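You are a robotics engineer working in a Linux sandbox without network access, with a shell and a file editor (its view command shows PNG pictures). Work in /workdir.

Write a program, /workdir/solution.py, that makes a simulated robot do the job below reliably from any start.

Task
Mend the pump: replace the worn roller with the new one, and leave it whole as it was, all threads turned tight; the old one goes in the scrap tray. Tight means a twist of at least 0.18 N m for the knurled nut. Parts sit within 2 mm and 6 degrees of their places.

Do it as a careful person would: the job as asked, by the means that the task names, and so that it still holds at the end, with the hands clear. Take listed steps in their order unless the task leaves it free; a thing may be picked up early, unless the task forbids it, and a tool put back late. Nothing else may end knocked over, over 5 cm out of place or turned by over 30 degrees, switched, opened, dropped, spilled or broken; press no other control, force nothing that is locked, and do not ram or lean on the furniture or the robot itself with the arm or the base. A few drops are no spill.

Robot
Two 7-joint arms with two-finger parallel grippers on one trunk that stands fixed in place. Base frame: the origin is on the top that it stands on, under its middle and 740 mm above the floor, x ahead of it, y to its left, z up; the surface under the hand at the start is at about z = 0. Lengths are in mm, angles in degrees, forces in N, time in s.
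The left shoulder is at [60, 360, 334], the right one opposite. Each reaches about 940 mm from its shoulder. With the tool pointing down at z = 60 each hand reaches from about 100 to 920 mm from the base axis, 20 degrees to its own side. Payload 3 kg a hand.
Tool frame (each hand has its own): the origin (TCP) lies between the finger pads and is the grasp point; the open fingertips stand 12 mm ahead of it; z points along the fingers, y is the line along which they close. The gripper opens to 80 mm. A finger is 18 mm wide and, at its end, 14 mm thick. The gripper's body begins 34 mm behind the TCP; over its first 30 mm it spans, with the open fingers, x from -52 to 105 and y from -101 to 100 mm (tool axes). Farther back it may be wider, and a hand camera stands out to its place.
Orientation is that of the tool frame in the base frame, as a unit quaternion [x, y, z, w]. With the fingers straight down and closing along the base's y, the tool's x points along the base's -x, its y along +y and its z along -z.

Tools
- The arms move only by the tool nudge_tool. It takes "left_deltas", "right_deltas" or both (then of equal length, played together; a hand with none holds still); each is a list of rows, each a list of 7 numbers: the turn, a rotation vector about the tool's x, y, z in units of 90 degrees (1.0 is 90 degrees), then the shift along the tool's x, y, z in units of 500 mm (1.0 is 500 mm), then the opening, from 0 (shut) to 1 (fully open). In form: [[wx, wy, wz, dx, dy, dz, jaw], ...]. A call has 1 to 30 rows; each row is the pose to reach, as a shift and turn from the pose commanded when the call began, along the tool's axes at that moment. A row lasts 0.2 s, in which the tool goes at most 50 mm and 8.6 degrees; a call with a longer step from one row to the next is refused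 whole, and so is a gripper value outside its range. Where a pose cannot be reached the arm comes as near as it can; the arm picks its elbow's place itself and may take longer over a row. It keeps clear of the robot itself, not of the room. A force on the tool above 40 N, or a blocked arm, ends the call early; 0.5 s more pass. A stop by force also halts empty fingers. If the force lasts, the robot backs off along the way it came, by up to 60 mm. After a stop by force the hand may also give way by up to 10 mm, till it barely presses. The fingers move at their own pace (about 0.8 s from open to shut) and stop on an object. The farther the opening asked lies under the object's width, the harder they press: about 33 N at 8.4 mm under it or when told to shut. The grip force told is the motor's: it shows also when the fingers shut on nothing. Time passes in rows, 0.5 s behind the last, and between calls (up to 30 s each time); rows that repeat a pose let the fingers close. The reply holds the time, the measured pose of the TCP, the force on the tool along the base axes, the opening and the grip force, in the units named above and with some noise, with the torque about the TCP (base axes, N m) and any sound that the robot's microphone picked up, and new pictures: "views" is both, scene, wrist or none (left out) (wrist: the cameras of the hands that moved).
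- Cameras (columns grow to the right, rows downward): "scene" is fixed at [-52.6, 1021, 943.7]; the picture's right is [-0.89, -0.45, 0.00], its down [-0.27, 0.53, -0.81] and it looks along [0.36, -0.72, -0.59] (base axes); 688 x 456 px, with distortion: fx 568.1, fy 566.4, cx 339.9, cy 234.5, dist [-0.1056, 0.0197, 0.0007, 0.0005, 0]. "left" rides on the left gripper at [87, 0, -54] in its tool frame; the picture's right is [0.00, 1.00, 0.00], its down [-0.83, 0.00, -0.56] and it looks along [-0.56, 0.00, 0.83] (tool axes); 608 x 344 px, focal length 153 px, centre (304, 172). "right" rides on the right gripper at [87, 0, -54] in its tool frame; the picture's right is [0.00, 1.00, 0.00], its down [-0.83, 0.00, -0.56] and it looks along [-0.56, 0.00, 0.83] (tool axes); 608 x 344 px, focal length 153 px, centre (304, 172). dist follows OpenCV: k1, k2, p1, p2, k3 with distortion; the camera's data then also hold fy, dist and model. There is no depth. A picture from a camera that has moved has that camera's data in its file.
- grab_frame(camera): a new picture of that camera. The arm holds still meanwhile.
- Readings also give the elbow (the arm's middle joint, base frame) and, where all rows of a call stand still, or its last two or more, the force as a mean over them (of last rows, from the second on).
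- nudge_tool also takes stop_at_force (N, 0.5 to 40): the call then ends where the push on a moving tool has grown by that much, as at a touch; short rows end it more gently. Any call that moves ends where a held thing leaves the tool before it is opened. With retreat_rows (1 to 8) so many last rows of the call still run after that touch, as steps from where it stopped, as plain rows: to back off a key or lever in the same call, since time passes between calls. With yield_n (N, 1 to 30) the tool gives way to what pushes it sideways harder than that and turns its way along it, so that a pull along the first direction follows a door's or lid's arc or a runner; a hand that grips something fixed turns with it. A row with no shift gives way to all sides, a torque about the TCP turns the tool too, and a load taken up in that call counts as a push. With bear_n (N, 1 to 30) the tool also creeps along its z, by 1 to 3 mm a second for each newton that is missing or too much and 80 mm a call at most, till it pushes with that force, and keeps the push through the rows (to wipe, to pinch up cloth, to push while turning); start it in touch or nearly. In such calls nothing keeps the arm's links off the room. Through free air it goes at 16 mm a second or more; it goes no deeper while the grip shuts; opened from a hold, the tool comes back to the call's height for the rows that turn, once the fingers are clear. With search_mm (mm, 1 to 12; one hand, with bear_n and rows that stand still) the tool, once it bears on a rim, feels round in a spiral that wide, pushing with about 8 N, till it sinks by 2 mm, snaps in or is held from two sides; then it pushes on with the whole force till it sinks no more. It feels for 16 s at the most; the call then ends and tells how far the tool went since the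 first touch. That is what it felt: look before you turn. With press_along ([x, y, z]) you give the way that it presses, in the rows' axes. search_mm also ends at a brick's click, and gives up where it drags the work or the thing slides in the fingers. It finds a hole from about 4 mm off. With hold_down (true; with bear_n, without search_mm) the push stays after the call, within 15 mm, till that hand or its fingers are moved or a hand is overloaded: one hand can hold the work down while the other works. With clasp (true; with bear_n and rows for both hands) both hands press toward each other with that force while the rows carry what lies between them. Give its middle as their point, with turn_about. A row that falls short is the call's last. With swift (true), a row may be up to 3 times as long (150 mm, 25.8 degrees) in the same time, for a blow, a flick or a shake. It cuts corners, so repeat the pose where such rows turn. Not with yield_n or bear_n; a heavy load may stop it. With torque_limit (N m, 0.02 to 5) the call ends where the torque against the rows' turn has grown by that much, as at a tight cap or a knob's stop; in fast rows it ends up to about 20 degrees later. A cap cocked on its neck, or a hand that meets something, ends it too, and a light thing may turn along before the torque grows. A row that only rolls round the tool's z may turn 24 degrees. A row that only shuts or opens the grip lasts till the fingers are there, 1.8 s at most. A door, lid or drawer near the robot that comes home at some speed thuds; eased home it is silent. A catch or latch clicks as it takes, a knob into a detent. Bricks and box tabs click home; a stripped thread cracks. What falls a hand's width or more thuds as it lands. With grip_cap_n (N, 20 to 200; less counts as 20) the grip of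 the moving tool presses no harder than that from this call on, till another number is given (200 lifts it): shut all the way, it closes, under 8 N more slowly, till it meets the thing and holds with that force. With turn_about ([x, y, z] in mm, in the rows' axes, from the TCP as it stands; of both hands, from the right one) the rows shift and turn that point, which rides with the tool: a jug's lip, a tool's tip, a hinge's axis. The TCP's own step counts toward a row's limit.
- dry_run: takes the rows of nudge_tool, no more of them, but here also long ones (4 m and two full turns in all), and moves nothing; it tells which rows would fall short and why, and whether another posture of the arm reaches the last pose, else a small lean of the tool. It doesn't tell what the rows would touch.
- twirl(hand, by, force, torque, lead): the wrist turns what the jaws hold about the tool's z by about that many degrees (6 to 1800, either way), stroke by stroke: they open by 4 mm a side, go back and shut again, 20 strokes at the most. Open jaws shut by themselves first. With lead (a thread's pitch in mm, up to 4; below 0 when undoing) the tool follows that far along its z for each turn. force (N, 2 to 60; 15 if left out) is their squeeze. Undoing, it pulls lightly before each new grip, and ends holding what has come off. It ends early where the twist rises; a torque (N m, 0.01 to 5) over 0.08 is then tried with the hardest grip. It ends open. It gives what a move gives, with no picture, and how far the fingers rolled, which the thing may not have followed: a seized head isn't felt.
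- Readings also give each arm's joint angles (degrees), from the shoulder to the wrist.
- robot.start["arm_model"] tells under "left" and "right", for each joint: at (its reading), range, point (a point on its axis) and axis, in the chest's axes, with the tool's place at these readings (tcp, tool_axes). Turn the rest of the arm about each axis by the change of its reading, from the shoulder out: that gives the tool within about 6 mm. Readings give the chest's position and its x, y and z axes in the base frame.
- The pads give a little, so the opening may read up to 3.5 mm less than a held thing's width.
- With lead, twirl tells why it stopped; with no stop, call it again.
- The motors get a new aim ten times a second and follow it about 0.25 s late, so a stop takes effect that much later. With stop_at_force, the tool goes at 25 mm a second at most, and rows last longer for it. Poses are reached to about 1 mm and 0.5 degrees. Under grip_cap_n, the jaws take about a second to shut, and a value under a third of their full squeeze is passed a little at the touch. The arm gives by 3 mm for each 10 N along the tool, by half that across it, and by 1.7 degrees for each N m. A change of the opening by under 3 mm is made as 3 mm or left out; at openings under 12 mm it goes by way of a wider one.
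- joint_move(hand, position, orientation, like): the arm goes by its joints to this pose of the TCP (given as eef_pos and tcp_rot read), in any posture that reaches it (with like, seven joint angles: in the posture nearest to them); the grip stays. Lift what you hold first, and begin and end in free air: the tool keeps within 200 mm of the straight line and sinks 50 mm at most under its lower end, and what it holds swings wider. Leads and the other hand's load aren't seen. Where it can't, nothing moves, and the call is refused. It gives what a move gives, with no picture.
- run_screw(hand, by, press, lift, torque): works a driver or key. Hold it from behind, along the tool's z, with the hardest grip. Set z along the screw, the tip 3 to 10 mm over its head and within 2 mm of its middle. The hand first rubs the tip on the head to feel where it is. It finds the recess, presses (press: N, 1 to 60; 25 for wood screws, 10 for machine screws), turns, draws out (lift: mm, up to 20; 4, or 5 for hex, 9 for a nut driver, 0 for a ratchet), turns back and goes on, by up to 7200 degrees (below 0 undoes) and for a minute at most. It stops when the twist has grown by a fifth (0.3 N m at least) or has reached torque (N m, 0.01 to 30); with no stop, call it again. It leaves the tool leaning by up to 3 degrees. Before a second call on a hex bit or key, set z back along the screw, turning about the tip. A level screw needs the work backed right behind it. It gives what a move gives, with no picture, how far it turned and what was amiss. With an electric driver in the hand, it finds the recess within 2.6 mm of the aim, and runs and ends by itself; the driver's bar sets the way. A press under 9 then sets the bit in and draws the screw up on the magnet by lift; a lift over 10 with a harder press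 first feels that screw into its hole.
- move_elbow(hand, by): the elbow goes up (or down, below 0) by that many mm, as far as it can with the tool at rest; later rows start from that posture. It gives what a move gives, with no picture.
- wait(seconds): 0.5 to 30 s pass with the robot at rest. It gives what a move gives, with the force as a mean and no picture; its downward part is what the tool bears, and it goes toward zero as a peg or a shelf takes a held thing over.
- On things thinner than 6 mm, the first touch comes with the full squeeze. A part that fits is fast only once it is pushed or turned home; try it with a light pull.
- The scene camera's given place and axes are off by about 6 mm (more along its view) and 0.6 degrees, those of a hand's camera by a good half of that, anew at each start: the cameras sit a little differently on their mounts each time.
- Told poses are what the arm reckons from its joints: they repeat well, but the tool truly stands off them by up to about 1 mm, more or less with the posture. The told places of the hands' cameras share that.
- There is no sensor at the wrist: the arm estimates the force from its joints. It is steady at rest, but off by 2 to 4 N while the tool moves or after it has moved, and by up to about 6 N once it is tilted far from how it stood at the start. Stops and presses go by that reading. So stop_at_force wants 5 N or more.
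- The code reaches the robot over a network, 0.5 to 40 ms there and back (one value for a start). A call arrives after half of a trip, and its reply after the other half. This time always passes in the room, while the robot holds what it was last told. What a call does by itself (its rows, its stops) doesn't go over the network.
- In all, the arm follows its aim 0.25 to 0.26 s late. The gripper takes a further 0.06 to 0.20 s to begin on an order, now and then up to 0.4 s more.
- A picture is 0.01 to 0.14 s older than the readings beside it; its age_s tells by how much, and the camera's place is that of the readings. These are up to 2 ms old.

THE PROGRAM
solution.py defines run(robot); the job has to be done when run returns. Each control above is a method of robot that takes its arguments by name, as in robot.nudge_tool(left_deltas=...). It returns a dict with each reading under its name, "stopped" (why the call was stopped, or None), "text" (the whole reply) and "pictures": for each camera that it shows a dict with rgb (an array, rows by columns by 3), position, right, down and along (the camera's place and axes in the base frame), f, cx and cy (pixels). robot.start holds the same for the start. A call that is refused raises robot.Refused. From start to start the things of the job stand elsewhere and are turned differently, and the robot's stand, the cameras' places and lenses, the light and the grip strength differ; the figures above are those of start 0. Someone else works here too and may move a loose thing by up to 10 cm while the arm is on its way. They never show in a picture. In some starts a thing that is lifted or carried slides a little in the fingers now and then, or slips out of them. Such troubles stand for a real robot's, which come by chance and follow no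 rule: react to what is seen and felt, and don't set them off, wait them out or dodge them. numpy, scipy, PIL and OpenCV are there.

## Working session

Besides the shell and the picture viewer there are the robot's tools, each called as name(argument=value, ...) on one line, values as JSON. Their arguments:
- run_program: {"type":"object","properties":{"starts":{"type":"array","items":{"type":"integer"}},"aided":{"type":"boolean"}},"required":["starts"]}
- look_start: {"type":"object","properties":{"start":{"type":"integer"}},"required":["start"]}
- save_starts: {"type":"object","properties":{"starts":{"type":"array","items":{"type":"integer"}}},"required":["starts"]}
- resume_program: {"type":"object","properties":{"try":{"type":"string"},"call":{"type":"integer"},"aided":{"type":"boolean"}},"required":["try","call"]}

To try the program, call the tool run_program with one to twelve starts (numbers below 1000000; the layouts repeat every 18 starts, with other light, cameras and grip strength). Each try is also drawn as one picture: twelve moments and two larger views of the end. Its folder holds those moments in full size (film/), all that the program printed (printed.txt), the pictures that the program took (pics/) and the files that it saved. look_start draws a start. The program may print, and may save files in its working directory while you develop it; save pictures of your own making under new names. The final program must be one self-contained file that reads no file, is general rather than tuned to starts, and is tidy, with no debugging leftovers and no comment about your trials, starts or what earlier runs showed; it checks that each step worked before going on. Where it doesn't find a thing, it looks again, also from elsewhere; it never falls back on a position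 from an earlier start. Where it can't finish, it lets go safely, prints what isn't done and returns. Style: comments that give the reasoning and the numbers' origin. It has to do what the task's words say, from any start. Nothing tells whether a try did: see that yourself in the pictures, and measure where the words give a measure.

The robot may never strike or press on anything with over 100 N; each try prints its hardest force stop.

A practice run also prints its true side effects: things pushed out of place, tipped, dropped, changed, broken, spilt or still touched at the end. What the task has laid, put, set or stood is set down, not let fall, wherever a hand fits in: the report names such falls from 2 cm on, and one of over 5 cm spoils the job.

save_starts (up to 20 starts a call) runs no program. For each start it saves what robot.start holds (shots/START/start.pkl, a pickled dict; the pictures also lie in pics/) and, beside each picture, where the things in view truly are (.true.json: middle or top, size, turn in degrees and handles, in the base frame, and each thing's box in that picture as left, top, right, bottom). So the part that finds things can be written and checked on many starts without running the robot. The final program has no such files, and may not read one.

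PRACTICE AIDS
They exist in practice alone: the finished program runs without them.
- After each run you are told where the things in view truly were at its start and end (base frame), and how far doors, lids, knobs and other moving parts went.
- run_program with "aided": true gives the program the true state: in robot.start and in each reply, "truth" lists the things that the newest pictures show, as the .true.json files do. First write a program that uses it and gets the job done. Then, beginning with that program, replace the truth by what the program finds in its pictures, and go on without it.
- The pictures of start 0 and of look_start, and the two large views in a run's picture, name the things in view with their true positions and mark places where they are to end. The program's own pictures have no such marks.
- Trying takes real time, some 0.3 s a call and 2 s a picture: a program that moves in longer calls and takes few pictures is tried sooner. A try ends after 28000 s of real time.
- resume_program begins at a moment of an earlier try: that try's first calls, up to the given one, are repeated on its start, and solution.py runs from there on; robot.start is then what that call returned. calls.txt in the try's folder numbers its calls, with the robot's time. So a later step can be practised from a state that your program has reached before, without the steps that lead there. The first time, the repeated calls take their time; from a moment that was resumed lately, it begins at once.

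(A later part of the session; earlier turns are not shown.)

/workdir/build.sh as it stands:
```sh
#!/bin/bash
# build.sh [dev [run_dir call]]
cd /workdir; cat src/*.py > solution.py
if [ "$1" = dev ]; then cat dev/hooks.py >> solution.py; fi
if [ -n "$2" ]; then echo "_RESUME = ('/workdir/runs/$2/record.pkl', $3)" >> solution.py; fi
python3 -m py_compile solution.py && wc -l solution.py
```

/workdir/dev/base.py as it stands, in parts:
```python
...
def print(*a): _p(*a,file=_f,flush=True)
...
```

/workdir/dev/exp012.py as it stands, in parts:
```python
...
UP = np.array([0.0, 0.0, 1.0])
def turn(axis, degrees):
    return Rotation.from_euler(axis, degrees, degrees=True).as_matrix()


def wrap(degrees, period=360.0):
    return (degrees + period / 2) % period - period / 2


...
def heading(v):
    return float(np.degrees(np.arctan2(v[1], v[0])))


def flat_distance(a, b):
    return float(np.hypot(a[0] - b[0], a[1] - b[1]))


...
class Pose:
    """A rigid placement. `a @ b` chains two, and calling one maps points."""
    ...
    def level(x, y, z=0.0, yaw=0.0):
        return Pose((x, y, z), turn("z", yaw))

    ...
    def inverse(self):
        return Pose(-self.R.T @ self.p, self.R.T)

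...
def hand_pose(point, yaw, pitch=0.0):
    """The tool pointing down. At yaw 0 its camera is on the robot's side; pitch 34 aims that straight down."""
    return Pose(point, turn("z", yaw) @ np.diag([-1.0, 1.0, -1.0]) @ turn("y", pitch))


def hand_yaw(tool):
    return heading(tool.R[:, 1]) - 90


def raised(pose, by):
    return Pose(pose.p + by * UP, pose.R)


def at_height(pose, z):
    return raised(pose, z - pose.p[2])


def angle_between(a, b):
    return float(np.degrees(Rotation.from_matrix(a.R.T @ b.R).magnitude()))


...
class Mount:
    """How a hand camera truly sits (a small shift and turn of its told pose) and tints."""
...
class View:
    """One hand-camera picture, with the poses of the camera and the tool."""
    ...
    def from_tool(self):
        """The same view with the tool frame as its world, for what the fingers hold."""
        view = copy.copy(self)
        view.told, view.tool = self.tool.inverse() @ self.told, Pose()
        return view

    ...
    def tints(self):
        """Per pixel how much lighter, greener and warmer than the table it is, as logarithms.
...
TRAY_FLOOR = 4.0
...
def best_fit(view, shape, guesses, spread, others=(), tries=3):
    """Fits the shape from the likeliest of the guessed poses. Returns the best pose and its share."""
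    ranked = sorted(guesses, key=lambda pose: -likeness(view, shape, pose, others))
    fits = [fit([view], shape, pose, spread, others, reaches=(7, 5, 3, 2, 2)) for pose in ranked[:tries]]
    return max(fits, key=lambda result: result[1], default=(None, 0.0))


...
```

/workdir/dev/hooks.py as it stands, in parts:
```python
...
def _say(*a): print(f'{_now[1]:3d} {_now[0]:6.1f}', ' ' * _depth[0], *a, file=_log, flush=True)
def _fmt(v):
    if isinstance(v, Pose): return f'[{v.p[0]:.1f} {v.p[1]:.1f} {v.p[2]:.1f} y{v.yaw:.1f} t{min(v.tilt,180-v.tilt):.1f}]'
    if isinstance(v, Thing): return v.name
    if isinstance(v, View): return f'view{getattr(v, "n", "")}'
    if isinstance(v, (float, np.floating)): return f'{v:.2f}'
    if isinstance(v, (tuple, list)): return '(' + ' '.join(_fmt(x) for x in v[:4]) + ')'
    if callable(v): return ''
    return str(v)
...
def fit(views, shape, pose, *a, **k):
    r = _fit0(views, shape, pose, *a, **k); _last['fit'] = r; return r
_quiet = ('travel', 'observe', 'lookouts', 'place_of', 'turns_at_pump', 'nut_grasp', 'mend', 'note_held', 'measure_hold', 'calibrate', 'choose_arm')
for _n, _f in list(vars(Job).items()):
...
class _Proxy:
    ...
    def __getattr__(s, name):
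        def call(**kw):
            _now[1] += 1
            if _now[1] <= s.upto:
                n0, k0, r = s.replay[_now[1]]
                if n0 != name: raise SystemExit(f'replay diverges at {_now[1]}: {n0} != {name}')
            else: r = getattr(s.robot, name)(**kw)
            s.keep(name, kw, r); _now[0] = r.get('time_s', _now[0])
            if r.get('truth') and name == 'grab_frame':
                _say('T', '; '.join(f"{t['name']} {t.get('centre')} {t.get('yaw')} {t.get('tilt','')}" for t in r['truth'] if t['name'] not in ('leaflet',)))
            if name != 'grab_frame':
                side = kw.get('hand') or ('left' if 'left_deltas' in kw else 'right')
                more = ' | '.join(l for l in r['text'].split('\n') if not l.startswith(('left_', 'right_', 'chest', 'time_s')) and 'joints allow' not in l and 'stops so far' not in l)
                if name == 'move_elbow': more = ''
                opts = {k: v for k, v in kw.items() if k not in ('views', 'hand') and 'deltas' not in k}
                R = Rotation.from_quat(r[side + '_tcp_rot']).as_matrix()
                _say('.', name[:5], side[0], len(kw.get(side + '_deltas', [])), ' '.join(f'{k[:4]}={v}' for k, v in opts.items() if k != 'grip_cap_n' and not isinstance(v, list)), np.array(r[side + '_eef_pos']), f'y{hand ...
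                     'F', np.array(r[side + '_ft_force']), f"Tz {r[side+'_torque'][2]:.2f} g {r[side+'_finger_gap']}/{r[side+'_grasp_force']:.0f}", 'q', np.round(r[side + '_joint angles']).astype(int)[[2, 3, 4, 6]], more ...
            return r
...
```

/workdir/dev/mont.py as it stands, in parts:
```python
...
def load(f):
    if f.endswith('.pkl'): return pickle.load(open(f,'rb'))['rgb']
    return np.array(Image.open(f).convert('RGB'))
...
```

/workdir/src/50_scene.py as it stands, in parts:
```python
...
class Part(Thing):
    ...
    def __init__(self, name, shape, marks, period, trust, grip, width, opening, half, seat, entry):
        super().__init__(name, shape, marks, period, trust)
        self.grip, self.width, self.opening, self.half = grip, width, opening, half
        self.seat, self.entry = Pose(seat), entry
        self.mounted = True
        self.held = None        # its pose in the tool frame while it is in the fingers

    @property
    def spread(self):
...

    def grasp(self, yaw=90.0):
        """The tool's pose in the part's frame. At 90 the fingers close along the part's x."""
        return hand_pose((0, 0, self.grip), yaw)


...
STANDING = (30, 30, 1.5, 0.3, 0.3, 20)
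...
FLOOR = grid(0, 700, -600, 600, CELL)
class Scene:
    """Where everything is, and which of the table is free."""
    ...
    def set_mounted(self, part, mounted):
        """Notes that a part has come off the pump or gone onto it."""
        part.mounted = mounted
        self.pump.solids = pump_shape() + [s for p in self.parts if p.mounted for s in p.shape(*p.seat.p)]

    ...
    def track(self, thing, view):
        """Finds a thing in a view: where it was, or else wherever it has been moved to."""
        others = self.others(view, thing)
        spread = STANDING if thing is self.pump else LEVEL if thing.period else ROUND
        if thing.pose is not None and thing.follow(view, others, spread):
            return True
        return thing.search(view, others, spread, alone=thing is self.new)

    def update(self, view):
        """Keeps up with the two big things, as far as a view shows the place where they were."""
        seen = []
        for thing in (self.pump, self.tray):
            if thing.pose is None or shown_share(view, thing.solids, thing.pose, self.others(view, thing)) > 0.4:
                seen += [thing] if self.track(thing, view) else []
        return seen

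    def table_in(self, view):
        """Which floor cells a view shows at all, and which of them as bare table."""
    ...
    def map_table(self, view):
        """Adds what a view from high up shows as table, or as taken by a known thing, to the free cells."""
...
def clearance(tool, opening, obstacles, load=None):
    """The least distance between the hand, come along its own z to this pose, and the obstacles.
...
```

```bash
cd /workdir; grep -v TQ runs/012_start25/log.txt | tail -22 | sed -E 's/ +/ /g' | cut -c1-200; echo; grep -h -A0 "twirl" runs/011_start23/log.txt | sed -E 's/ +/ /g' | cut -c1-420 | head -14
```

```text
103 157.7 . nudge r 3 [203.6 -9.8 132.9] y-252.6 t0.1 F [ -4.6 -12. -11.7] Tz 0.05 g 24.5/43 q [ 19 160 4 -43] 
104 158.8 . nudge r 3 [203.9 -9.8 132.9] y-257.2 t0.2 F [ -5.4 -8.1 -14.6] Tz 0.01 g 24.5/43 q [ 19 160 4 -38] 
105 159.9 . nudge r 3 [204.5 -10.1 133. ] y-262.5 t0.2 F [ -1.7 -5. -16.9] Tz 0.00 g 24.5/43 q [ 20 160 4 -33] 
106 161.0 . nudge r 3 [204.4 -9.6 133.8] y-267.6 t0.2 F [ -3.2 -1.4 -19.3] Tz 0.03 g 24.5/43 q [ 20 160 4 -28] 
107 162.1 . nudge r 3 [205.4 -9. 135. ] y87.7 t0.4 F [ -3.3 0.4 -19.5] Tz 0.14 g 24.5/43 q [ 20 160 4 -23] 
108 163.2 . nudge r 3 [205. -9.9 133.8] y82.3 t0.6 F [ 1.1 1.8 -21.3] Tz 0.13 g 24.5/43 q [ 21 160 4 -18] 
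109 164.3 . nudge r 3 [203.7 -10.7 133.9] y77.7 t0.1 F [ 0.3 1.6 -19.9] Tz 0.17 g 24.5/43 q [ 22 160 4 -13] 
110 165.4 . nudge r 3 [203.5 -10.5 134.1] y72.9 t0.3 F [ -2.8 -2.1 -18.3] Tz 0.16 g 24.5/42 q [ 22 160 4 -8] 
111 166.5 . nudge r 3 [204.1 -10.8 134. ] y67.7 t0.2 F [ -3.1 -2.7 -17.9] Tz 0.22 g 24.5/43 q [ 23 160 4 -3] 
112 167.6 . nudge r 3 [204.2 -11.1 133.8] y62.9 t0.1 F [ -3.5 -2.8 -17.2] Tz 0.29 g 24.5/43 q [ 23 160 5 1] 
113 168.7 . nudge r 3 [204. -11.1 133.7] y57.2 t0.0 F [ -2.7 -2.6 -17.1] Tz 0.45 g 24.5/43 q [ 24 160 5 7] 
114 169.8 . nudge r 3 [204. -10.8 133.8] y52.8 t0.2 F [ -5.4 -4.1 -15.2] Tz 0.48 g 24.5/43 q [ 24 160 5 11] 
115 170.9 . nudge r 3 [204.1 -10.2 134.3] y47.5 t0.3 F [ -5.8 -5.4 -15.1] Tz 0.49 g 24.8/43 q [ 24 160 6 16] 
116 172.0 . nudge r 3 [204.4 -10.8 133.5] y42.6 t0.1 F [ -5.7 -4.3 -14.1] Tz 0.42 g 25.0/43 q [ 25 160 5 21] 
117 173.1 . nudge r 3 [204.9 -10.3 133.9] y37.2 t0.4 F [ -3.5 -2.9 -14.2] Tz 0.38 g 25.0/43 q [ 26 160 5 27] 
118 174.2 . nudge r 3 [205.1 -9.9 134.3] y32.4 t0.1 F [ 1.1 -2.9 -14.2] Tz 0.23 g 25.0/42 q [ 26 160 6 31] 
119 175.3 . nudge r 3 [205.1 -9.9 134.8] y27.8 t0.0 F [ 3.1 -4.3 -11.7] Tz 0.05 g 25.0/43 q [ 26 160 6 36] 
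120 176.4 . nudge r 3 [204.5 -10. 135.1] y22.4 t0.0 F [ 4.9 -3.5 -8.2] Tz 0.03 g 24.5/43 q [ 27 160 6 41] 
121 178.0 . nudge r 2 [204.7 -9.8 135.2] y22.4 t0.2 F [ 0.2 -0.3 0.3] Tz 0.07 g 35.5/0 q [ 27 160 6 41] 
122 179.1 . nudge r 3 [202.2 -12. 135.2] y22.4 t0.4 F [-1. -1.8 0. ] Tz 0.09 g 35.5/0 q [ 27 160 6 41] 
123 179.1 T media pump [209.0, 56.0, 65.0] -93.0 0; roller [220.0, 35.0, 89.0] -93.0 0; roller [439.0, 191.0, 13.0] 145.0 0; roller plate [203.0, 56.0, 116.0] -93.0 0; bearing bridge [209.0, 56.0, 121
123 179.1 END cpu 17

 43 124.2 . twirl l 0 by=-1800 forc=30 lead=-1.0 [362.4 212.3 133.5] y-240.3 t1.0 F [ 0.7 -0.8 0.9] Tz 0.13 g 40.0/0 q [ 63 166 39 119] fingers rolled: -971.0 | strokes: 7
 44 200.1 . twirl l 0 by=-1800 forc=30 lead=-1.0 [362.4 212.3 136.2] y-239.6 t0.7 F [ 1.5 -0.2 1. ] Tz 0.07 g 38.8/0 q [ 63 166 40 119] fingers rolled: -900.0 | strokes: 6
 45 231.8 . twirl l 0 by=-1800 forc=30 lead=-1.0 [362.7 212.1 141.7] y-239.6 t0.7 F [ 0. -0.5 1.3] Tz 0.02 g 24.8/29 q [ 67 165 45 115] fingers rolled: -360.0 | strokes: 3 | stopped: it has come off its thread and is still held
--
 70 335.6 . twirl l 0 by=-1800 forc=30 lead=-1.0 [394.8 84. 132.5] y55.3 t0.1 F [-0.4 -0.3 0.9] Tz 0.04 g 38.8/0 q [ 15 150 -2 96] fingers rolled: -920.0 | strokes: 6
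 71 410.4 . twirl l 0 by=-1800 forc=30 lead=-1.0 [394.5 83.7 134.8] y55.0 t0.6 F [ 0.5 -0.8 0.9] Tz 0.08 g 38.8/0 q [ 16 151 -1 95] fingers rolled: -900.0 | strokes: 6
 72 441.8 . twirl l 0 by=-1800 forc=30 lead=-1.0 [394.7 83.6 141.1] y55.5 t0.6 F [-0.4 0.4 0.3] Tz 0.05 g 25.2/30 q [ 17 150 -1 96] fingers rolled: -360.0 | strokes: 3 | stopped: it has come off its thread and is still held
--
276 821.7 . twirl l 0 by=1800 forc=30 lead=1.0 torq=0.3 [361.8 212.4 132.7] y-261.6 t1.0 F [0. 0.2 1.3] Tz 0.04 g 38.8/0 q [ -59 166 -37 -209] fingers rolled: 1150.0 | strokes: 7
277 885.3 . twirl l 0 by=1800 forc=30 lead=1.0 torq=0.3 [362.4 212.4 131.1] y-262.8 t0.3 F [0. 1.6 2.6] Tz 0.01 g 38.8/0 q [ -65 166 -40 -209] fingers rolled: 900.0 | strokes: 6
278 910.0 . twirl l 0 by=1800 forc=30 lead=1.0 torq=0.3 [361.1 212.4 130.2] y-168.2 t0.4 F [-0.1 -0.2 2. ] Tz -0.02 g 38.8/0 q [ -39 168 -20 -128] fingers rolled: 135.0 | strokes: 3 | stopped: the twist at the wrist rose to the torque asked for
--
323 1037.5 . twirl l 0 by=1800 forc=30 lead=1.0 torq=0.3 [394.1 84.2 132.8] y-225.0 t0.1 F [-0.1 0.2 2.3] Tz 0.03 g 39.6/0 q [ 27 150 -3 -183] fingers rolled: 1100.0 | strokes: 7
324 1099.0 . twirl l 0 by=1800 forc=30 lead=1.0 torq=0.3 [394.6 84.2 130.9] y-225.6 t0.3 F [-0.1 0.3 1.6] Tz 0.08 g 38.8/0 q [ 28 150 -3 -184] fingers rolled: 900.0 | strokes: 6
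```

```bash
cd /workdir; for d in runs/011_start*; do echo $d $(grep -oE "g 2[45]\.[0-9]/[0-9]+" $d/log.txt | sed 's/.*\///' | sort -n | tail -1) $(grep "torq=0.3" $d/log.txt | sed -E 's/.*fingers rolled: ([0-9.]+).*strokes: ([0-9]+)/\1/; s/ \| stopped: the twist at the wrist rose to the torque asked for/!/' | cut -c1-60); done; ls runs/011_start23 | head; cat runs/011_start23/printed.txt | tail -5; python3 - <<'EOF'
import pickle
d=pickle.load(open('/workdir/shots/0/start.pkl','rb'))
m=d['arm_model']['left']; print(m)
EOF
```

```text
runs/011_start18 41
runs/011_start20 38 1090.0 730.0
runs/011_start21 34 814.0 880.0 420.0 1100.0 900.0 156.0!
runs/011_start22
runs/011_start23 38 1150.0 900.0 135.0! 1100.0 900.0 135.0!
runs/011_start25 44 1100.0 900.0 184.0! 1150.0 900.0 111.0!
runs/011_start27 40 1100.0 900.0 135.0! 1140.0 900.0 135.0!
runs/011_start28 41
runs/011_start31 42 1140.0 900.0 135.0! 1100.0 900.0 135.0!
runs/011_start32 33
runs/011_start33 43 1130.0 900.0 156.0! 1100.0 900.0 135.0!
runs/011_start34 45 1100.0 900.0 135.0! 1150.0 900.0 107.0!
calls.txt
film
film.png
log.txt
pics
printed.txt
record.pkl
solution.py
{'at': [-14.94, -28.34, -1.49, 142.55, -0.76, 65.78, -15.92], 'range': [[-164.0, 164.0], [-99.0, 99.0], [-164.0, 164.0], [6.0, 174.0], [-164.0, 164.0], [-33.0, 179.0], [-209.0, 119.0]], 'point': [[60.0, 360.0, 0.0], [60.0, 360.0, 0.0], [-84.9, 321.3, 278.2], [-15.4, 342.1, 317.3], [353.6, 448.6, 235.0], [353.6, 448.6, 235.0], [438.3, 472.7, 128.1]], 'axis': [[0.0, 0.0, -1.0], [-0.2577, 0.9662, 0.0], [0.4587, 0.1223, -0.8802], [-0.2797, 0.96, -0.0123], [-0.877, -0.2503, 0.4102], [-0.2745, 0.9616, -0.0002], [-0.0002, 0.0002, 1.0]], 'slides': [False, False, False, False, False, False, False], 'tcp': [438.3, 472.7, 28.1], 'tool_axes': [[-1.0, -0.0002, -0.0002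], [-0.0002, 1.0, -0.0002], [0.0002, -0.0002, -1.0]]}
```

```bash
cd /workdir; cp -r src dev/src_011; cat > src/60_arm.py <<'EOF'


# ---------------------------------------------------------------------- arms

class Trouble(Exception):
    """A step could not be done."""


class Slipped(Trouble):
    """The part in the fingers is gone."""


# From the robot's arm model: the links' lengths, the angles by which their offsets bend them,
# and the wrist's place behind the TCP and beside the tool's axis.
SHOULDER_Z, UPPER_ARM, FOREARM, UPPER_BEND, FORE_BEND = 334.0, 326.6, 392.8, 14.63, 12.13
WRIST_BACK, WRIST_ASIDE = 207.0, 88.0
# With the tool pointing down the elbow meets its stops at 300 and 807 mm from the shoulder. The last
# joint turns 164 degrees either way from its middle at -45. Plans leave some of both unused.
NEAR, FAR = 315.0, 785.0
ROLL_MIDDLE, ROLL_RANGE = -45.0, 135.0
SQUEEZE = 50.0      # N; the parts are all metal or solid plastic


def wrist(tool):
    return tool((0, 0, -WRIST_BACK))


def lean_of(tool):
    return 180 - tool.tilt


class Arm:
    """One arm: its latest readings, and moves to poses of the base frame."""

    def __init__(self, robot, side):
        self.robot, self.side = robot, side
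        self.sign = 1 if side == "left" else -1
        self.shoulder = np.array([60.0, 360.0 * self.sign, 0.0])
        self.mount = Mount()
        self.load = None
        self.read(robot.start)
        self.opening = min(self.gap, 80.0)

    def read(self, reply):
        side = self.side
        self.pose = Pose(reply[f"{side}_eef_pos"], Rotation.from_quat(reply[f"{side}_tcp_rot"]).as_matrix())
        self.gap = reply[f"{side}_finger_gap"]
        self.joints = reply[f"{side}_joint angles"]

    def call(self, tool, **arguments):
        reply = getattr(self.robot, tool)(**arguments)
        self.read(reply)
        if self.load is not None and ("left the tool" in (reply["stopped"] or "") or not self.holds(self.load)):
            raise Slipped(f"the {self.load.name} slipped out of the fingers")
        return reply

    def holds(self, part):
        # The pads give by up to 3.5 mm.
        return -4.5 < self.gap - part.width < 3

    def look(self):
        picture = self.robot.grab_frame(camera=self.side)["pictures"][self.side]
        return View(picture, self.mount, self.pose, self.gap)

    # ------------------------------------------------------------- reach

    def polar(self, point):
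        return heading(point - self.shoulder), flat_distance(point, self.shoulder)

    def margin(self, *points):
        """How far inside the arm's reach the worst of the points lies."""
        return min(min(radius - NEAR, FAR - radius) for _, radius in map(self.polar, points))

    def within_reach(self, tool):
        """The pose moved toward or away from the shoulder as far as needed, and kept off the other one."""
        azimuth, radius = self.polar(wrist(tool))
        farthest = WRIST_ASIDE + np.sqrt((FAR - WRIST_ASIDE) ** 2 - (wrist(tool)[2] - SHOULDER_Z) ** 2)
        out = turn("z", azimuth)[:, 0]
        point = tool.p + (np.clip(radius, NEAR, farthest) - radius) * out
        while flat_distance(point, self.shoulder * (1, -1, 1)) < 250:
            point = point - 10 * out
        return Pose(point, tool.R)

    def roll(self, tool):
        """How far from its middle the last joint would stand with the tool at this pose."""
        return wrap(self.sign * (hand_yaw(tool) - self.polar(tool.p)[0]) - ROLL_MIDDLE)

    def easy_yaw(self, point):
        return self.polar(point)[0] + self.sign * ROLL_MIDDLE

    def strain(self, tool):
        """A cost for planning: a few points for a roll of the wrist, many beyond the arm's range."""
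        roll = abs(self.roll(tool))
        return roll / 20 + 100 * (roll > ROLL_RANGE) + 3 * max(-self.margin(wrist(tool)), 0)

    def posture(self, tool):
        """The joint angles for a pose with the elbow straight up, where it is clear of everything."""
        azimuth, radius = self.polar(wrist(tool))
        out, up = radius - WRIST_ASIDE, wrist(tool)[2] - SHOULDER_Z
        span = np.hypot(out, up)

        def corner(a, b, opposite):
            return np.degrees(np.arccos(np.clip((a * a + b * b - opposite ** 2) / (2 * a * b), -1, 1)))

        shoulder = heading((up, out)) - corner(UPPER_ARM, span, FOREARM) - UPPER_BEND
        elbow = 180 + UPPER_BEND + FORE_BEND - corner(UPPER_ARM, FOREARM, span)
        return [-self.sign * azimuth, shoulder, 0, elbow, 0, 180 - shoulder - elbow, self.roll(tool) + ROLL_MIDDLE]

    # ------------------------------------------------------------- moves

    def path(self, goal, step):
        """Poses up to the goal: round the shoulder, and turning the way that the last joint allows."""
        start = self.pose
        (azimuth, radius), (last_azimuth, last_radius) = self.polar(start.p), self.polar(goal.p)
        swing, stretch, rise = last_azimuth - azimuth, last_radius - radius, goal.p[2] - start.p[2]
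        spin = wrap(hand_yaw(goal) - hand_yaw(start))
        roll = self.joints[6] - ROLL_MIDDLE + self.sign * (spin - swing)
        spin += self.sign * (wrap(roll) - roll)
        lean = Rotation.from_matrix(start.R.T @ turn("z", -spin) @ goal.R).as_rotvec()
        length = np.linalg.norm([np.radians(swing) * max(radius, last_radius), stretch, rise])
        count = int(max(length / step, (abs(spin) + np.degrees(np.linalg.norm(lean))) / 8)) + 1
        return [Pose(self.shoulder + turn("z", azimuth + t * swing) @ (radius + t * stretch, 0, start.p[2] + t * rise),
                     turn("z", t * spin) @ start.R @ Rotation.from_rotvec(t * lean).as_matrix())
                for t in np.arange(1, count + 1) / count]

    def nudge(self, steps, **options):
        """One call of nudge_tool, from rows of a turn in degrees and a shift in mm."""
        rows = [[*np.divide(spin, 90), *np.divide(shift, 500), self.opening / 80] for spin, shift in steps]
        return self.call("nudge_tool", views="none", **{f"{self.side}_deltas": np.array(rows).tolist()}, **options)

    def play(self, poses, **options):
        """Runs through the poses, from the measured one on. Tells whether a force stopped it."""
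        base = self.pose
        for first in range(0, len(poses), 30):
            steps = [base.inverse() @ pose for pose in poses[first:first + 30]]
            reply = self.nudge([(Rotation.from_matrix(s.R).as_rotvec(degrees=True), s.p) for s in steps], **options)
            if reply["stopped"]:
                return True
            if "out of reach" in reply["text"]:
                break
            base = base @ steps[-1]
        return False

    def is_at(self, goal, mm, degrees):
        return np.linalg.norm(self.pose.p - goal.p) < mm and angle_between(self.pose, goal) < degrees

    def move(self, goal, step=45.0):
        """A short move through free air."""
        for _ in range(3):
            if self.play(self.path(goal, step) + [goal]):
                raise Trouble(f"the {self.side} hand met something on its way")
            if self.is_at(goal, 6, 3):
                return
            self.call("move_elbow", hand=self.side, by=300)
        raise Trouble(f"the {self.side} arm does not reach {np.round(goal.p)}")

    def swing(self, goal, joints=None):
        """A long move. It goes by the joints, since long turns by rows swing the elbow aside."""
        try:
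            reply = self.call("joint_move", hand=self.side, position=goal.p.tolist(),
                              orientation=Rotation.from_matrix(goal.R).as_quat().tolist(),
                              like=[float(angle) for angle in joints or self.posture(goal)])
        except self.robot.Refused:
            return self.move(goal)
        if reply["stopped"]:
            raise Trouble(f"the {self.side} arm met something on its way")

    def park(self, work):
        """High up on its own side. The shoulder turns its narrow back to the work, to leave the other arm room."""
        away = np.clip(self.sign * heading(self.shoulder - work) % 360, 90, 160)
        goal = hand_pose(self.shoulder + (0, 411 * self.sign, 753), 45 * self.sign)
        self.swing(goal, [-away, 0, away - 90, 50, 0, 130, ROLL_MIDDLE])

    def settle(self, goal):
        """Takes out the last millimetre by which the arm misses a pose."""
        for _ in range(3):
            if self.is_at(goal, 0.3, 0.3):
                return
            self.play([goal, goal])

    def feel(self, goal, step=5.0, force=8.0):
        """A slow move that ends at a touch. Tells whether there was one."""
        return self.play(self.path(goal, step), stop_at_force=force)

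    def twist(self, degrees, **options):
        """Turns the hand about the upright through its TCP. Tells why that stopped, if it did."""
        leaning = lean_of(self.pose) > 2
        axis = self.pose.R.T @ UP if leaning else -UP
        count = int(abs(degrees) / (8 if leaning else 18)) + 1
        return self.nudge([(axis * degrees * (i + 1) / count, np.zeros(3)) for i in range(count)], **options)["stopped"]

    def set_fingers(self, opening):
        self.load, self.opening = None, opening
        self.play([self.pose] * 2, grip_cap_n=SQUEEZE)
EOF
cat > src/70_job.py <<'EOF'


# ------------------------------------------------------------------- the job

HOVER = 180.0       # a part hangs up to 25 mm under the TCP, and the nuts' tops are at 135
CARRY = 215.0       # a move by the joints may sink by 50
HIGH = 330.0        # the leaflet is 265 tall
TIGHT = 0.25        # N m; 0.18 is asked for, and the fingers slip on the knurl at about 0.35
THREAD = 6.5        # turns from a nut's seat to the end of its thread
# Places to look down from, for the left arm; the right one takes their mirror images.
LOOKOUTS = ((420, 200), (420, -130), (330, 40), (430, 420), (300, -250))


class Job:
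    def __init__(self, robot):
        self.arms = [Arm(robot, "left"), Arm(robot, "right")]
        self.arm = self.arms[0]
        self.scene = Scene()

    # -------------------------------------------------------- getting about

    def rise(self, height):
        arm = self.arm
        if arm.pose.p[2] < HOVER - 20:
            arm.move(at_height(arm.pose, HOVER), step=25)
        if arm.pose.p[2] < height - 5:
            arm.move(arm.within_reach(at_height(arm.pose, height)))

    def travel(self, goal):
        """Goes up, across over everything, and down to a pose that is itself in free air."""
        arm = self.arm
        if flat_distance(arm.pose.p, goal.p) > 30 or angle_between(arm.pose, goal) > 20:
            obstacles = self.scene.obstacles()
            clear = all(clearance(at_height(tool, CARRY), arm.opening, obstacles[obstacles[:, 2] > 140]) > 15
                        for tool in arm.path(goal, 45)[:-1])
            height = CARRY if clear else HIGH
            self.rise(height)
            arm.swing(arm.within_reach(at_height(goal, max(goal.p[2], height))))
        if not arm.is_at(goal, 3, 1.5):
            arm.move(goal, step=30)

    def park(self):
        self.rise(HIGH)
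        self.arm.park(self.scene.pump.pose.p)

    def best_arm(self, *points, keep=10.0):
        """The present arm if it has that margin at all the points, else the better one."""
        return max(self.arms, key=lambda arm: min(arm.margin(*points), keep + 1) + 5 * (arm is self.arm))

    def use(self, arm):
        """Goes on with this arm."""
        if arm is not self.arm:
            self.park()
            self.arm = arm
            self.scene.map_table(next(self.lookouts()))
        if not arm.mount.known:
            self.calibrate()

    # ------------------------------------------------------------ looking

    def observe(self):
        view = self.arm.look()
        return view, self.scene.update(view)

    def lookouts(self):
        """Yields views of the table from high up, one place after another."""
        for x, y in LOOKOUTS:
            self.rise(HIGH)
            self.arm.swing(hand_pose((x, y * self.arm.sign, HIGH), 0, 34))
            view = self.arm.look()
            view.tints()
            self.scene.update(view)
            yield view

    def survey(self):
        """Finds pump, tray and new roller, and maps the free table from at least three places."""
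        scene, idle = self.scene, self.arms[1]
        idle.park(np.array([300.0, 0.0, 0.0]))
        views = []
        for view in self.lookouts():
            views.append(view)
            scene.track(scene.new, view)
            missing = [thing.name for thing in (scene.pump, scene.tray, scene.new) if thing.pose is None]
            if len(views) >= 3 and not missing:
                break
        else:
            raise Trouble("not found: " + ", ".join(missing))
        for view in views:
            scene.map_table(view)

    def calibrate(self):
        """Finds how the hand camera truly sits, from five views round the pump."""
        arm, pump = self.arm, self.scene.pump
        for _ in range(3):
            views = []
            for z, spin in ((260, 90), (170, 90), (170, 30), (170, -30), (170, -90)):
                point = arm.within_reach(hand_pose(pump.pose.p + z * UP, 0)).p
                self.travel(hand_pose(point, arm.easy_yaw(point) + spin))
                views.append(self.observe()[0])
            pose, share = fit(views, pump.solids, at_height(pump.pose, 0), STANDING, (), (8, 6, 4, 3, 2, 2), arm.mount)
            if share > 0.7:
                pump.pose, arm.mount.known = pose, True
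                return
            arm.mount.error[:] = 0
            self.find(pump)
        raise Trouble("the views of the pump do not agree")

    def find(self, thing):
        """Looks for a thing that is not where it was, from high up."""
        if not any(self.scene.track(thing, view) for view in self.lookouts()):
            raise Trouble(f"the {thing.name} is nowhere to be seen")

    def approach(self, thing, goal):
        """Goes over a pose that was planned for a thing. Returns the view from there, unless the thing has moved."""
        before = thing.pose
        self.travel(at_height(goal, HOVER))
        view, seen = self.observe()
        if thing not in seen and not self.scene.track(thing, view):
            self.find(thing)
        elif flat_distance(thing.pose.p, before.p) < 8 and angle_between(thing.pose, before) < 8:
            return view
        return None

    def over_pump(self, plan):
        """Goes over the pose that `plan` gives on the pump, till a view from there finds the pump in place."""
        for _ in range(5):
            view = self.approach(self.scene.pump, plan())
            if view:
                return view
        raise Trouble("the pump does not stay in one place")

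    # ------------------------------------------------------- taking hold

    def place_of(self, part):
        return self.scene.pump.pose @ part.seat

    def lean_for(self, part):
        """The hand's pitch on a part: none, but on a nut out of reach enough to bring the wrist back into it."""
        if part not in self.scene.nuts:
            return 0.0
        radius = self.arm.polar(self.place_of(part).p)[1]
        excess = radius - np.clip(radius, NEAR, FAR)
        # Each degree moves the wrist by 2.3 mm at the ends of a stroke; from 15 on the camera would meet the pump.
        return 0.0 if abs(excess) < 5 else float(-np.sign(excess) * np.clip(abs(excess) / 2.3, 5, 15))

    def turns_at_pump(self, part):
        """The hand's yaws on a part, in its own frame, that the wrist can take at the part's place."""
        yaws = np.arange(90, 450, part.period or 180)
        rolls = [abs(self.arm.roll(self.place_of(part) @ part.grasp(yaw))) for yaw in yaws]
        return [yaw for roll, yaw in sorted(zip(rolls, yaws)) if roll < ROLL_RANGE]

    def close_on(self, part, grasp):
        """Comes down round a part and shuts the fingers. Tells whether it is held."""
        arm = self.arm
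        arm.settle(at_height(grasp, arm.pose.p[2]))
        if not arm.feel(grasp) and arm.is_at(grasp, 5, 3):
            arm.settle(grasp)
            arm.set_fingers(0)
            if arm.holds(part):
                return True
            arm.set_fingers(part.opening)
        arm.move(raised(arm.pose, 40), step=15)
        return False

    def note_held(self, part, pose):
        """Notes that the part, which stood at this pose, is now in the middle between the pads."""
        held = self.arm.pose.inverse() @ pose
        held.p[1] -= held((0, 0, part.grip))[1]
        self.arm.load, part.held, part.arm = part, held, self.arm
        self.scene.set_mounted(part, False)

    def take_off(self, part):
        """Takes a part from its place on the pump and draws it off its pins or studs."""
        arm = self.arm
        for _ in range(3):
            arm.set_fingers(part.opening)
            yaw = self.turns_at_pump(part)[0]
            self.over_pump(lambda: self.place_of(part) @ part.grasp(yaw))
            if self.close_on(part, self.place_of(part) @ part.grasp(yaw)):
                self.note_held(part, self.place_of(part))
                if arm.feel(at_height(arm.pose, part.entry + part.grip + 5), force=30):
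                    raise Trouble(f"the {part.name} sticks on the pump")
                return
        raise Trouble(f"the {part.name} could not be gripped")

    def plan_grasp(self, part):
        """The best pose to take a loose part: with room for the hand, and held as it is needed on the pump."""
        obstacles, fitting, lean = self.scene.obstacles(part), self.turns_at_pump(part), self.lean_for(part)
        best, most = None, -np.inf
        for pitch in (lean, 15, -15, 30):
            for yaw in np.arange(90, 450, part.period or 15):
                tool = part.pose @ part.grasp(yaw, pitch)
                room = clearance(tool, part.opening, obstacles)
                merit = (min(room, 20) - self.arm.strain(tool) - 50 * (pitch != lean)
                         - 30 * (part.period > 0 and yaw not in fitting))
                if room > 1 and merit > most:
                    best, most = tool, merit
        if best is None:
            raise Trouble(f"there is no room for the hand round the {part.name}")
        return best

    def pick_up(self, part, target):
        """Takes a loose part, if possible with an arm that also reaches the target."""
        for _ in range(6):
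            arm = part.arm or self.best_arm(part.pose.p, target)
            if arm.margin(part.pose.p) < -10:
                arm = self.best_arm(part.pose.p)
            self.use(arm)
            arm.set_fingers(part.opening)
            if not self.approach(part, self.plan_grasp(part)):
                continue
            grasp, before = self.plan_grasp(part), part.pose
            self.travel(at_height(grasp, HOVER))
            # A last look with the fingertips just over it.
            if arm.feel(raised(grasp, 40), step=10) or not self.scene.track(part, arm.look()):
                continue
            if flat_distance(part.pose.p, before.p) < 8 and self.close_on(part, part.pose @ before.inverse() @ grasp):
                self.note_held(part, part.pose)
                arm.move(raised(arm.pose, 30), step=10)
                return
        raise Trouble(f"the {part.name} could not be picked up")

    def measure_hold(self, part, view):
        """Finds how the part sits in the fingers. The pads fix its y; it may slide or swing between them."""
        pose, share = fit([view.from_tool()], part.solids, part.held, (2, 0.3, 1, 0.5, 2, 4 if part.period else 0))
        if share >= part.trust:
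            part.held = pose
        return share >= part.trust

    def bring(self, part, target, well_held=lambda: True):
        """Gets a part into the hand of an arm that reaches the target, by way of the table if need be."""
        for _ in range(4):
            if part.held is None:
                self.pick_up(part, target)
            arm = self.best_arm(target, keep=-10)
            if arm is self.arm and well_held():
                return
            self.set_aside(part, arm, target)
        raise Trouble(f"the {part.name} could not be brought to its place")

    # ------------------------------------------------------ putting down

    def tool_for(self, part, point, spin):
        """The tool's pose with the held part upright at a point, and the wrist rolled by `spin` from its middle."""
        hold = part.held.inverse()
        return Pose.level(*point, self.arm.easy_yaw(point) + spin - hand_yaw(hold)) @ hold

    def free_spot(self, part, taker, near, avoid):
        """The tool's pose at the nearest place on the table with room for the part and the hand."""
        scene, obstacles = self.scene, self.scene.obstacles(part)
        points = [p for p in FLOOR[::2, ::2][scene.free[::2, ::2]]
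                  if min(self.arm.margin(p), taker.margin(p)) > 40 and all(flat_distance(p, a) > 60 for a in avoid)]
        back = scene.pump.pose.inverse(), scene.tray.pose.inverse()
        best, most = None, 5.0
        for point in sorted(points, key=lambda p: flat_distance(p, near)):
            if any(np.all(np.abs(b(point)[:2]) < half) for b, half in zip(back, ((130, 100), (90, 75)))):
                continue
            for spin in (0, 30, -30, 60, -60, 90, -90):
                tool = self.tool_for(part, point, spin)
                room = clearance(tool, part.opening, obstacles, part)
                if room > 30:
                    return tool
                if room > most:
                    best, most = tool, room
        if best is None:
            raise Trouble(f"no room on the table for the {part.name}")
        return best

    def lay_down(self, part, goal):
        """Lowers the held part until it bears, and lets go. Tells whether it bore at the expected height."""
        arm = self.arm
        arm.move(at_height(goal, HOVER))
        if arm.feel(raised(goal, 10), step=10) or not arm.feel(raised(goal, -15), step=2, force=6):
            arm.move(raised(arm.pose, 30), step=15)
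            return False
        part.pose = goal @ part.held
        self.release(part)
        return True

    def release(self, part):
        self.arm.set_fingers(part.opening)
        part.held = None
        self.arm.move(raised(self.arm.pose, 35), step=12)

    def set_aside(self, part, taker, near):
        """Stands the held part on a free piece of table, where the arm `taker` can fetch it."""
        scene, avoid = self.scene, []
        for _ in range(6):
            spot = self.free_spot(part, taker, near, avoid)
            place = spot @ part.held
            self.travel(at_height(spot, HOVER))
            view, _ = self.observe()
            self.measure_hold(part, view)
            spot = place @ part.held.inverse()
            # Someone may have put something there since the table was mapped.
            shown, bare = scene.table_in(view)
            under = (np.abs(spot.inverse()(FLOOR)[..., :2]) < np.add(part.half, (15, 30))).all(2)
            if ((under & shown & ~bare).sum() <= 2 and clearance(spot, part.opening, scene.obstacles(part), part) > 3
                    and self.lay_down(part, spot)):
                part.arm = taker
                return
            avoid.append(spot.p)
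        raise Trouble(f"the {part.name} could not be set down")

    def plan_scrap(self, part):
        """The tool's pose for standing a roller in the tray: near its middle, with room for the hand."""
        tray, obstacles = self.scene.tray, self.scene.obstacles(part)
        points = tray.pose([(x, y, TRAY_FLOOR) for x in (-20, 0, 20) for y in (-8, 0, 8)])
        return max((self.tool_for(part, point, spin) for point in points for spin in range(-120, 121, 15)),
                   key=lambda tool: min(clearance(tool, part.opening, obstacles), 14) - self.arm.strain(tool) / 2
                   - flat_distance(tool.p, tray.pose.p) / 10)

    def scrap(self, part):
        tray = self.scene.tray
        for _ in range(6):
            self.bring(part, tray.pose.p)
            view = self.approach(tray, self.plan_scrap(part))
            if view:
                self.measure_hold(part, view)
                goal = self.plan_scrap(part)
                self.travel(at_height(goal, HOVER))
                if self.lay_down(part, goal):
                    return
        raise Trouble(f"the {part.name} could not be stood in the tray")

    # ----------------------------------------------------------- fitting

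    def plan_fit(self, part):
        """The tool's pose with the held part at its place; turned as it was, if the wrist allows."""
        place, hold = self.place_of(part), part.held.inverse()
        if part in self.scene.nuts:
            return self.tool_for(part, place.p, self.stroke(part)[0])
        if not part.period:
            # The fingers pass between the two good rollers and the hose only when they close along x.
            return min((place @ Pose.level(0, 0, 0, yaw - hand_yaw(hold)) @ hold for yaw in (90, 270)),
                       key=self.arm.strain)
        tools = [place @ Pose.level(0, 0, 0, spin) @ hold for spin in range(0, 360, part.period)]
        return tools[0] if abs(self.arm.roll(tools[0])) < ROLL_RANGE + 10 else min(tools, key=self.arm.strain)

    def put_on(self, part, depth):
        """Threads the part onto its pins or studs, till its foot is at least `depth` mm under their tips."""
        for attempt in range(5):
            self.bring(part, self.place_of(part).p,
                       lambda: abs(lean_of(self.plan_fit(part)) - abs(self.lean_for(part))) < 6)
            arm = self.arm
            view = self.over_pump(lambda: self.plan_fit(part))
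            self.measure_hold(part, view)
            goal = self.plan_fit(part)
            entry = raised(goal, part.entry - part.seat.p[2])
            arm.move(raised(entry, 6), step=15)
            arm.settle(raised(entry, 6))
            arm.feel(raised(goal, -4), step=2)
            if arm.pose.p[2] > entry.p[2] - depth and attempt:
                arm.play([arm.pose] * 3, bear_n=10, search_mm=4)
            if arm.pose.p[2] <= entry.p[2] - depth:
                self.release(part)
                self.scene.set_mounted(part, True)
                return
            arm.feel(at_height(arm.pose, entry.p[2] + 8), force=30)
        raise Trouble(f"the {part.name} does not go onto the pump")

    def height_error(self, part):
        """How far over its place a mounted part sits, as a view from above shows it."""
        scene = self.scene
        view = self.over_pump(lambda: self.arm.pose)
        scene.set_mounted(part, False)
        others = [(scene.pump.solids, scene.pump.pose)]
        scene.set_mounted(part, True)
        guesses = [raised(self.place_of(part), z) for z in (0, 3, 6)]
        pose, share = best_fit(view, part.solids, guesses, (0.2, 0.2, 10, 0, 0, 0), others)
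        return pose.p[2] - self.place_of(part).p[2], share

    # -------------------------------------------------------------- nuts

    def stroke(self, nut):
        """The middle of the wrist's strokes on a nut, as a roll, and their length in degrees.

        A leaning hand has to keep its lean pointing at the shoulder, or near that.
        """
        return (-self.arm.sign * ROLL_MIDDLE, 100.0) if self.lean_for(nut) else (0.0, 160.0)

    def grip_nut(self, nut, way):
        """Takes a nut on its stud, with the wrist ready for a stroke that way (1 undoes)."""
        def plan():
            # This high, the pads cover the knurl wherever the nut is on its thread.
            point = self.place_of(nut).p + 17 * UP
            middle, length = self.stroke(nut)
            return hand_pose(point, self.arm.easy_yaw(point) + middle - way * length / 2, self.lean_for(nut))

        for _ in range(3):
            self.arm.set_fingers(nut.opening)
            self.over_pump(plan)
            if self.close_on(nut, plan()):
                return self.stroke(nut)[1]
        raise Trouble(f"{nut.name} could not be gripped")

    def regrip(self, nut, degrees):
        """Opens the fingers, turns the wrist back by that much and shuts them again."""
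        arm = self.arm
        arm.set_fingers(nut.width + 11)
        stopped = arm.twist(degrees)
        arm.set_fingers(0)
        if stopped or not arm.holds(nut):
            raise Trouble(f"the fingers lost {nut.name}")

    def unscrew(self, nut):
        """Undoes a nut and ends holding it."""
        arm = self.arm
        length = self.grip_nut(nut, 1)
        for turns in np.arange(length, 2 * THREAD * 360, length) / 360:
            if arm.twist(length):
                raise Trouble(f"{nut.name} does not turn")
            # A pull of 8 N tells whether it is off, and does not lift the pump.
            if turns > THREAD + 0.3:
                start = arm.pose
                if not arm.feel(raised(start, 6), step=1):
                    self.note_held(nut, Pose(self.place_of(nut).p + (THREAD + 6) * UP))
                    arm.feel(raised(start, 16), force=15)
                    return
                arm.play([start] * 2)
            self.regrip(nut, -length)
        raise Trouble(f"{nut.name} does not come off")

    def tighten(self, nut):
        """Runs down a nut that sits on its stud, and turns it tight."""
        arm = self.arm
        length = self.grip_nut(nut, -1)
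        stops = 0
        for _ in np.arange(0, 2 * THREAD * 360, length):
            before = hand_yaw(arm.pose)
            stopped = arm.twist(-length, torque_limit=TIGHT)
            stops = stops + 1 if stopped else 0
            if stops == 3:
                break
            self.regrip(nut, (before - hand_yaw(arm.pose)) % 360 if stopped else length)
        self.release(nut)

    # --------------------------------------------------------- the whole

    def mend(self):
        scene = self.scene
        self.survey()
        places = [self.place_of(nut).p for nut in scene.nuts]
        arm = self.best_arm(*places, scene.new.pose.p, scene.tray.pose.p, keep=60)
        self.use(arm if arm.margin(*places) > 20 else self.best_arm(*places, keep=60))
        for arm in self.arms:
            if arm is not self.arm:
                arm.park(scene.pump.pose.p)
        for nut in scene.nuts:
            self.use(self.best_arm(self.place_of(nut).p))
            self.unscrew(nut)
            self.set_aside(nut, self.arm, self.place_of(nut).p)
        for part in (scene.bridge, scene.plate):
            self.use(self.best_arm(self.place_of(part).p))
            self.take_off(part)
            self.set_aside(part, self.arm, self.place_of(part).p)
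        place = self.place_of(scene.worn).p
        arm = self.best_arm(place, scene.tray.pose.p, keep=0)
        self.use(arm if arm.margin(place) > 0 else self.best_arm(place))
        self.take_off(scene.worn)
        self.scrap(scene.worn)
        for part in (scene.new, scene.plate, scene.bridge):
            self.put_on(part, part.entry - part.seat.p[2] - 2)
            self.height_error(part)
        for nut in scene.nuts:
            self.put_on(nut, 3)
            self.height_error(nut)
            self.tighten(nut)
            self.height_error(nut)
        self.park()


def run(robot):
    job = Job(robot)
    try:
        job.mend()
    except Trouble as trouble:
        print("Not done:", trouble)
EOF
python3 - <<'EOF'
import re
p='/workdir/src/50_scene.py'; s=open(p).read()
s=s.replace('''        self.held = None        # its pose in the tool frame while it is in the fingers
''','''        self.held = None        # its pose in the tool frame while it is in the fingers
        self.arm = None         # the arm that it was set down for
''')
s=s.replace('''    def grasp(self, yaw=90.0):''','''    def grasp(self, yaw=90.0, pitch=0.0):''').replace("return hand_pose((0, 0, self.grip), yaw)","return hand_pose((0, 0, self.grip), yaw, pitch)")
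open(p,'w').write(s)
p='/workdir/dev/hooks.py'; s=open(p).read()
s=s.replace("_quiet = ('travel',","_quiet = ('rise', 'best_arm', 'lean_for', 'tool_for', 'stroke', 'regrip', 'over_pump', 'travel',")
s=s.replace("    if callable(v): return ''","    if isinstance(v, Arm): return v.side\n    if callable(v): return ''")
s=re.sub(r"rot \{Rotation.from_matrix\(p.held.R@.*?as_rotvec\(degrees=True\)\}", "axis {p.held.R[:,2]*57.3} yaw {hand_yaw(p.held.inverse()):.1f}", s)
s=s.replace("            else: r = getattr(s.robot, name)(**kw)\n","""            else:
                try: r = getattr(s.robot, name)(**kw)
                except s.Refused as e: _say('REFUSED', name, kw.get('position'), str(e)[:200]); _pickle.dump((name, kw, {'refused': str(e), 'pictures': {}}), s.rec); raise
            if 'refused' in r: raise s.Refused(r['refused'])
""")
s=s.replace("[[2, 3, 4, 6]]","[[0, 2, 3, 4, 6] if name == 'joint_move' else [2, 3, 4, 6]]")
open(p,'w').write(s)
EOF
./build.sh dev
```

```text
1495 solution.py
```

run_program(starts=[37,50], aided=true)

```text
start 37: the program ran to its end; ended at 61 s after 37 calls; force stops 0; side effects: none; picture: runs/013_start37/film.png
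truly, at the start (base frame, mm): media pump middle [274.0, 240.0, 65.0], turned -72.0 degrees; roller middle [292.0, 224.0, 89.0], turned -72.0 degrees; roller middle [279.0, 264.0, 89.0], turned -72.0 degrees; roller middle [238.0, -125.0, 13.0], turned -54.0 degrees; roller plate middle [268.0, 239.0, 116.0], turned -72.0 degrees; bearing bridge middle [274.0, 240.0, 121.0], turned -72.0 degrees; knurled nut middle [254.0, 303.0, 126.0], turned -72.0 degrees; knurled nut middle [294.0, 178.0, 126.0], turned -72.0 degrees; worn roller middle [251.0, 233.0, 89.0], turned -72.0 degrees; scrap tray top [366.0, -33.0, 4.0], turned -6.0 degrees; leaflet middle [557.0, 266.0, 133.0], turned -77.0 degrees; scrap tray middle [366.0, -33.0, 15.0], turned -6.0 degrees
truly, at the end (base frame, mm): media pump middle [274.0, 240.0, 65.0], turned -72.0 degrees; roller middle [292.0, 224.0, 89.0], turned -72.0 degrees; roller middle [238.0, -125.0, 13.0], turned -54.0 degrees; roller plate middle [268.0, 239.0, 116.0], turned -72.0 degrees; bearing bridge middle [274.0, 240.0, 121.0], turned -72.0 degrees; knurled nut middle [254.0, 303.0, 126.0], turned -72.0 degrees; knurled nut middle [294.0, 178.0, 126.0], turned -72.0 degrees; worn roller middle [251.0, 233.0, 89.0], turned -72.0 degrees; scrap tray top [366.0, -33.0, 4.0], turned -6.0 degrees; scrap tray middle [366.0, -33.0, 15.0], turned -6.0 degrees; leaflet middle [557.0, 266.0, 133.0], turned -77.0 degrees
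Not done: the right arm does not reach [254. 303. 180.]

start 50: the program ran to its end; ended at 3 s after 1 calls; force stops 0; side effects: none; picture: runs/013_start50/film.png
truly, at the start (base frame, mm): media pump middle [356.0, 342.0, 65.0], turned -74.0 degrees; roller middle [373.0, 325.0, 89.0], turned -74.0 degrees; roller middle [362.0, 365.0, 89.0], turned -74.0 degrees; roller middle [389.0, 4.0, 13.0], turned 85.0 degrees; roller plate middle [350.0, 340.0, 116.0], turned -74.0 degrees; bearing bridge middle [356.0, 342.0, 121.0], turned -74.0 degrees; knurled nut middle [338.0, 405.0, 126.0], turned -74.0 degrees; knurled nut middle [374.0, 278.0, 126.0], turned -74.0 degrees; worn roller middle [333.0, 335.0, 89.0], turned -74.0 degrees; scrap tray top [269.0, 96.0, 4.0], turned 169.0 degrees; leaflet middle [620.0, 252.0, 133.0], turned -74.0 degrees; scrap tray middle [269.0, 96.0, 15.0], turned 169.0 degrees
truly, at the end (base frame, mm): media pump middle [356.0, 342.0, 65.0], turned -74.0 degrees; roller middle [373.0, 325.0, 89.0], turned -74.0 degrees; roller middle [362.0, 365.0, 89.0], turned -74.0 degrees; roller middle [389.0, 4.0, 13.0], turned 85.0 degrees; roller plate middle [350.0, 340.0, 116.0], turned -74.0 degrees; bearing bridge middle [356.0, 342.0, 121.0], turned -74.0 degrees; knurled nut middle [338.0, 405.0, 126.0], turned -74.0 degrees; knurled nut middle [374.0, 278.0, 126.0], turned -74.0 degrees; worn roller middle [333.0, 335.0, 89.0], turned -74.0 degrees; scrap tray top [269.0, 96.0, 4.0], turned 169.0 degrees
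Not done: the right arm met something on its way
```

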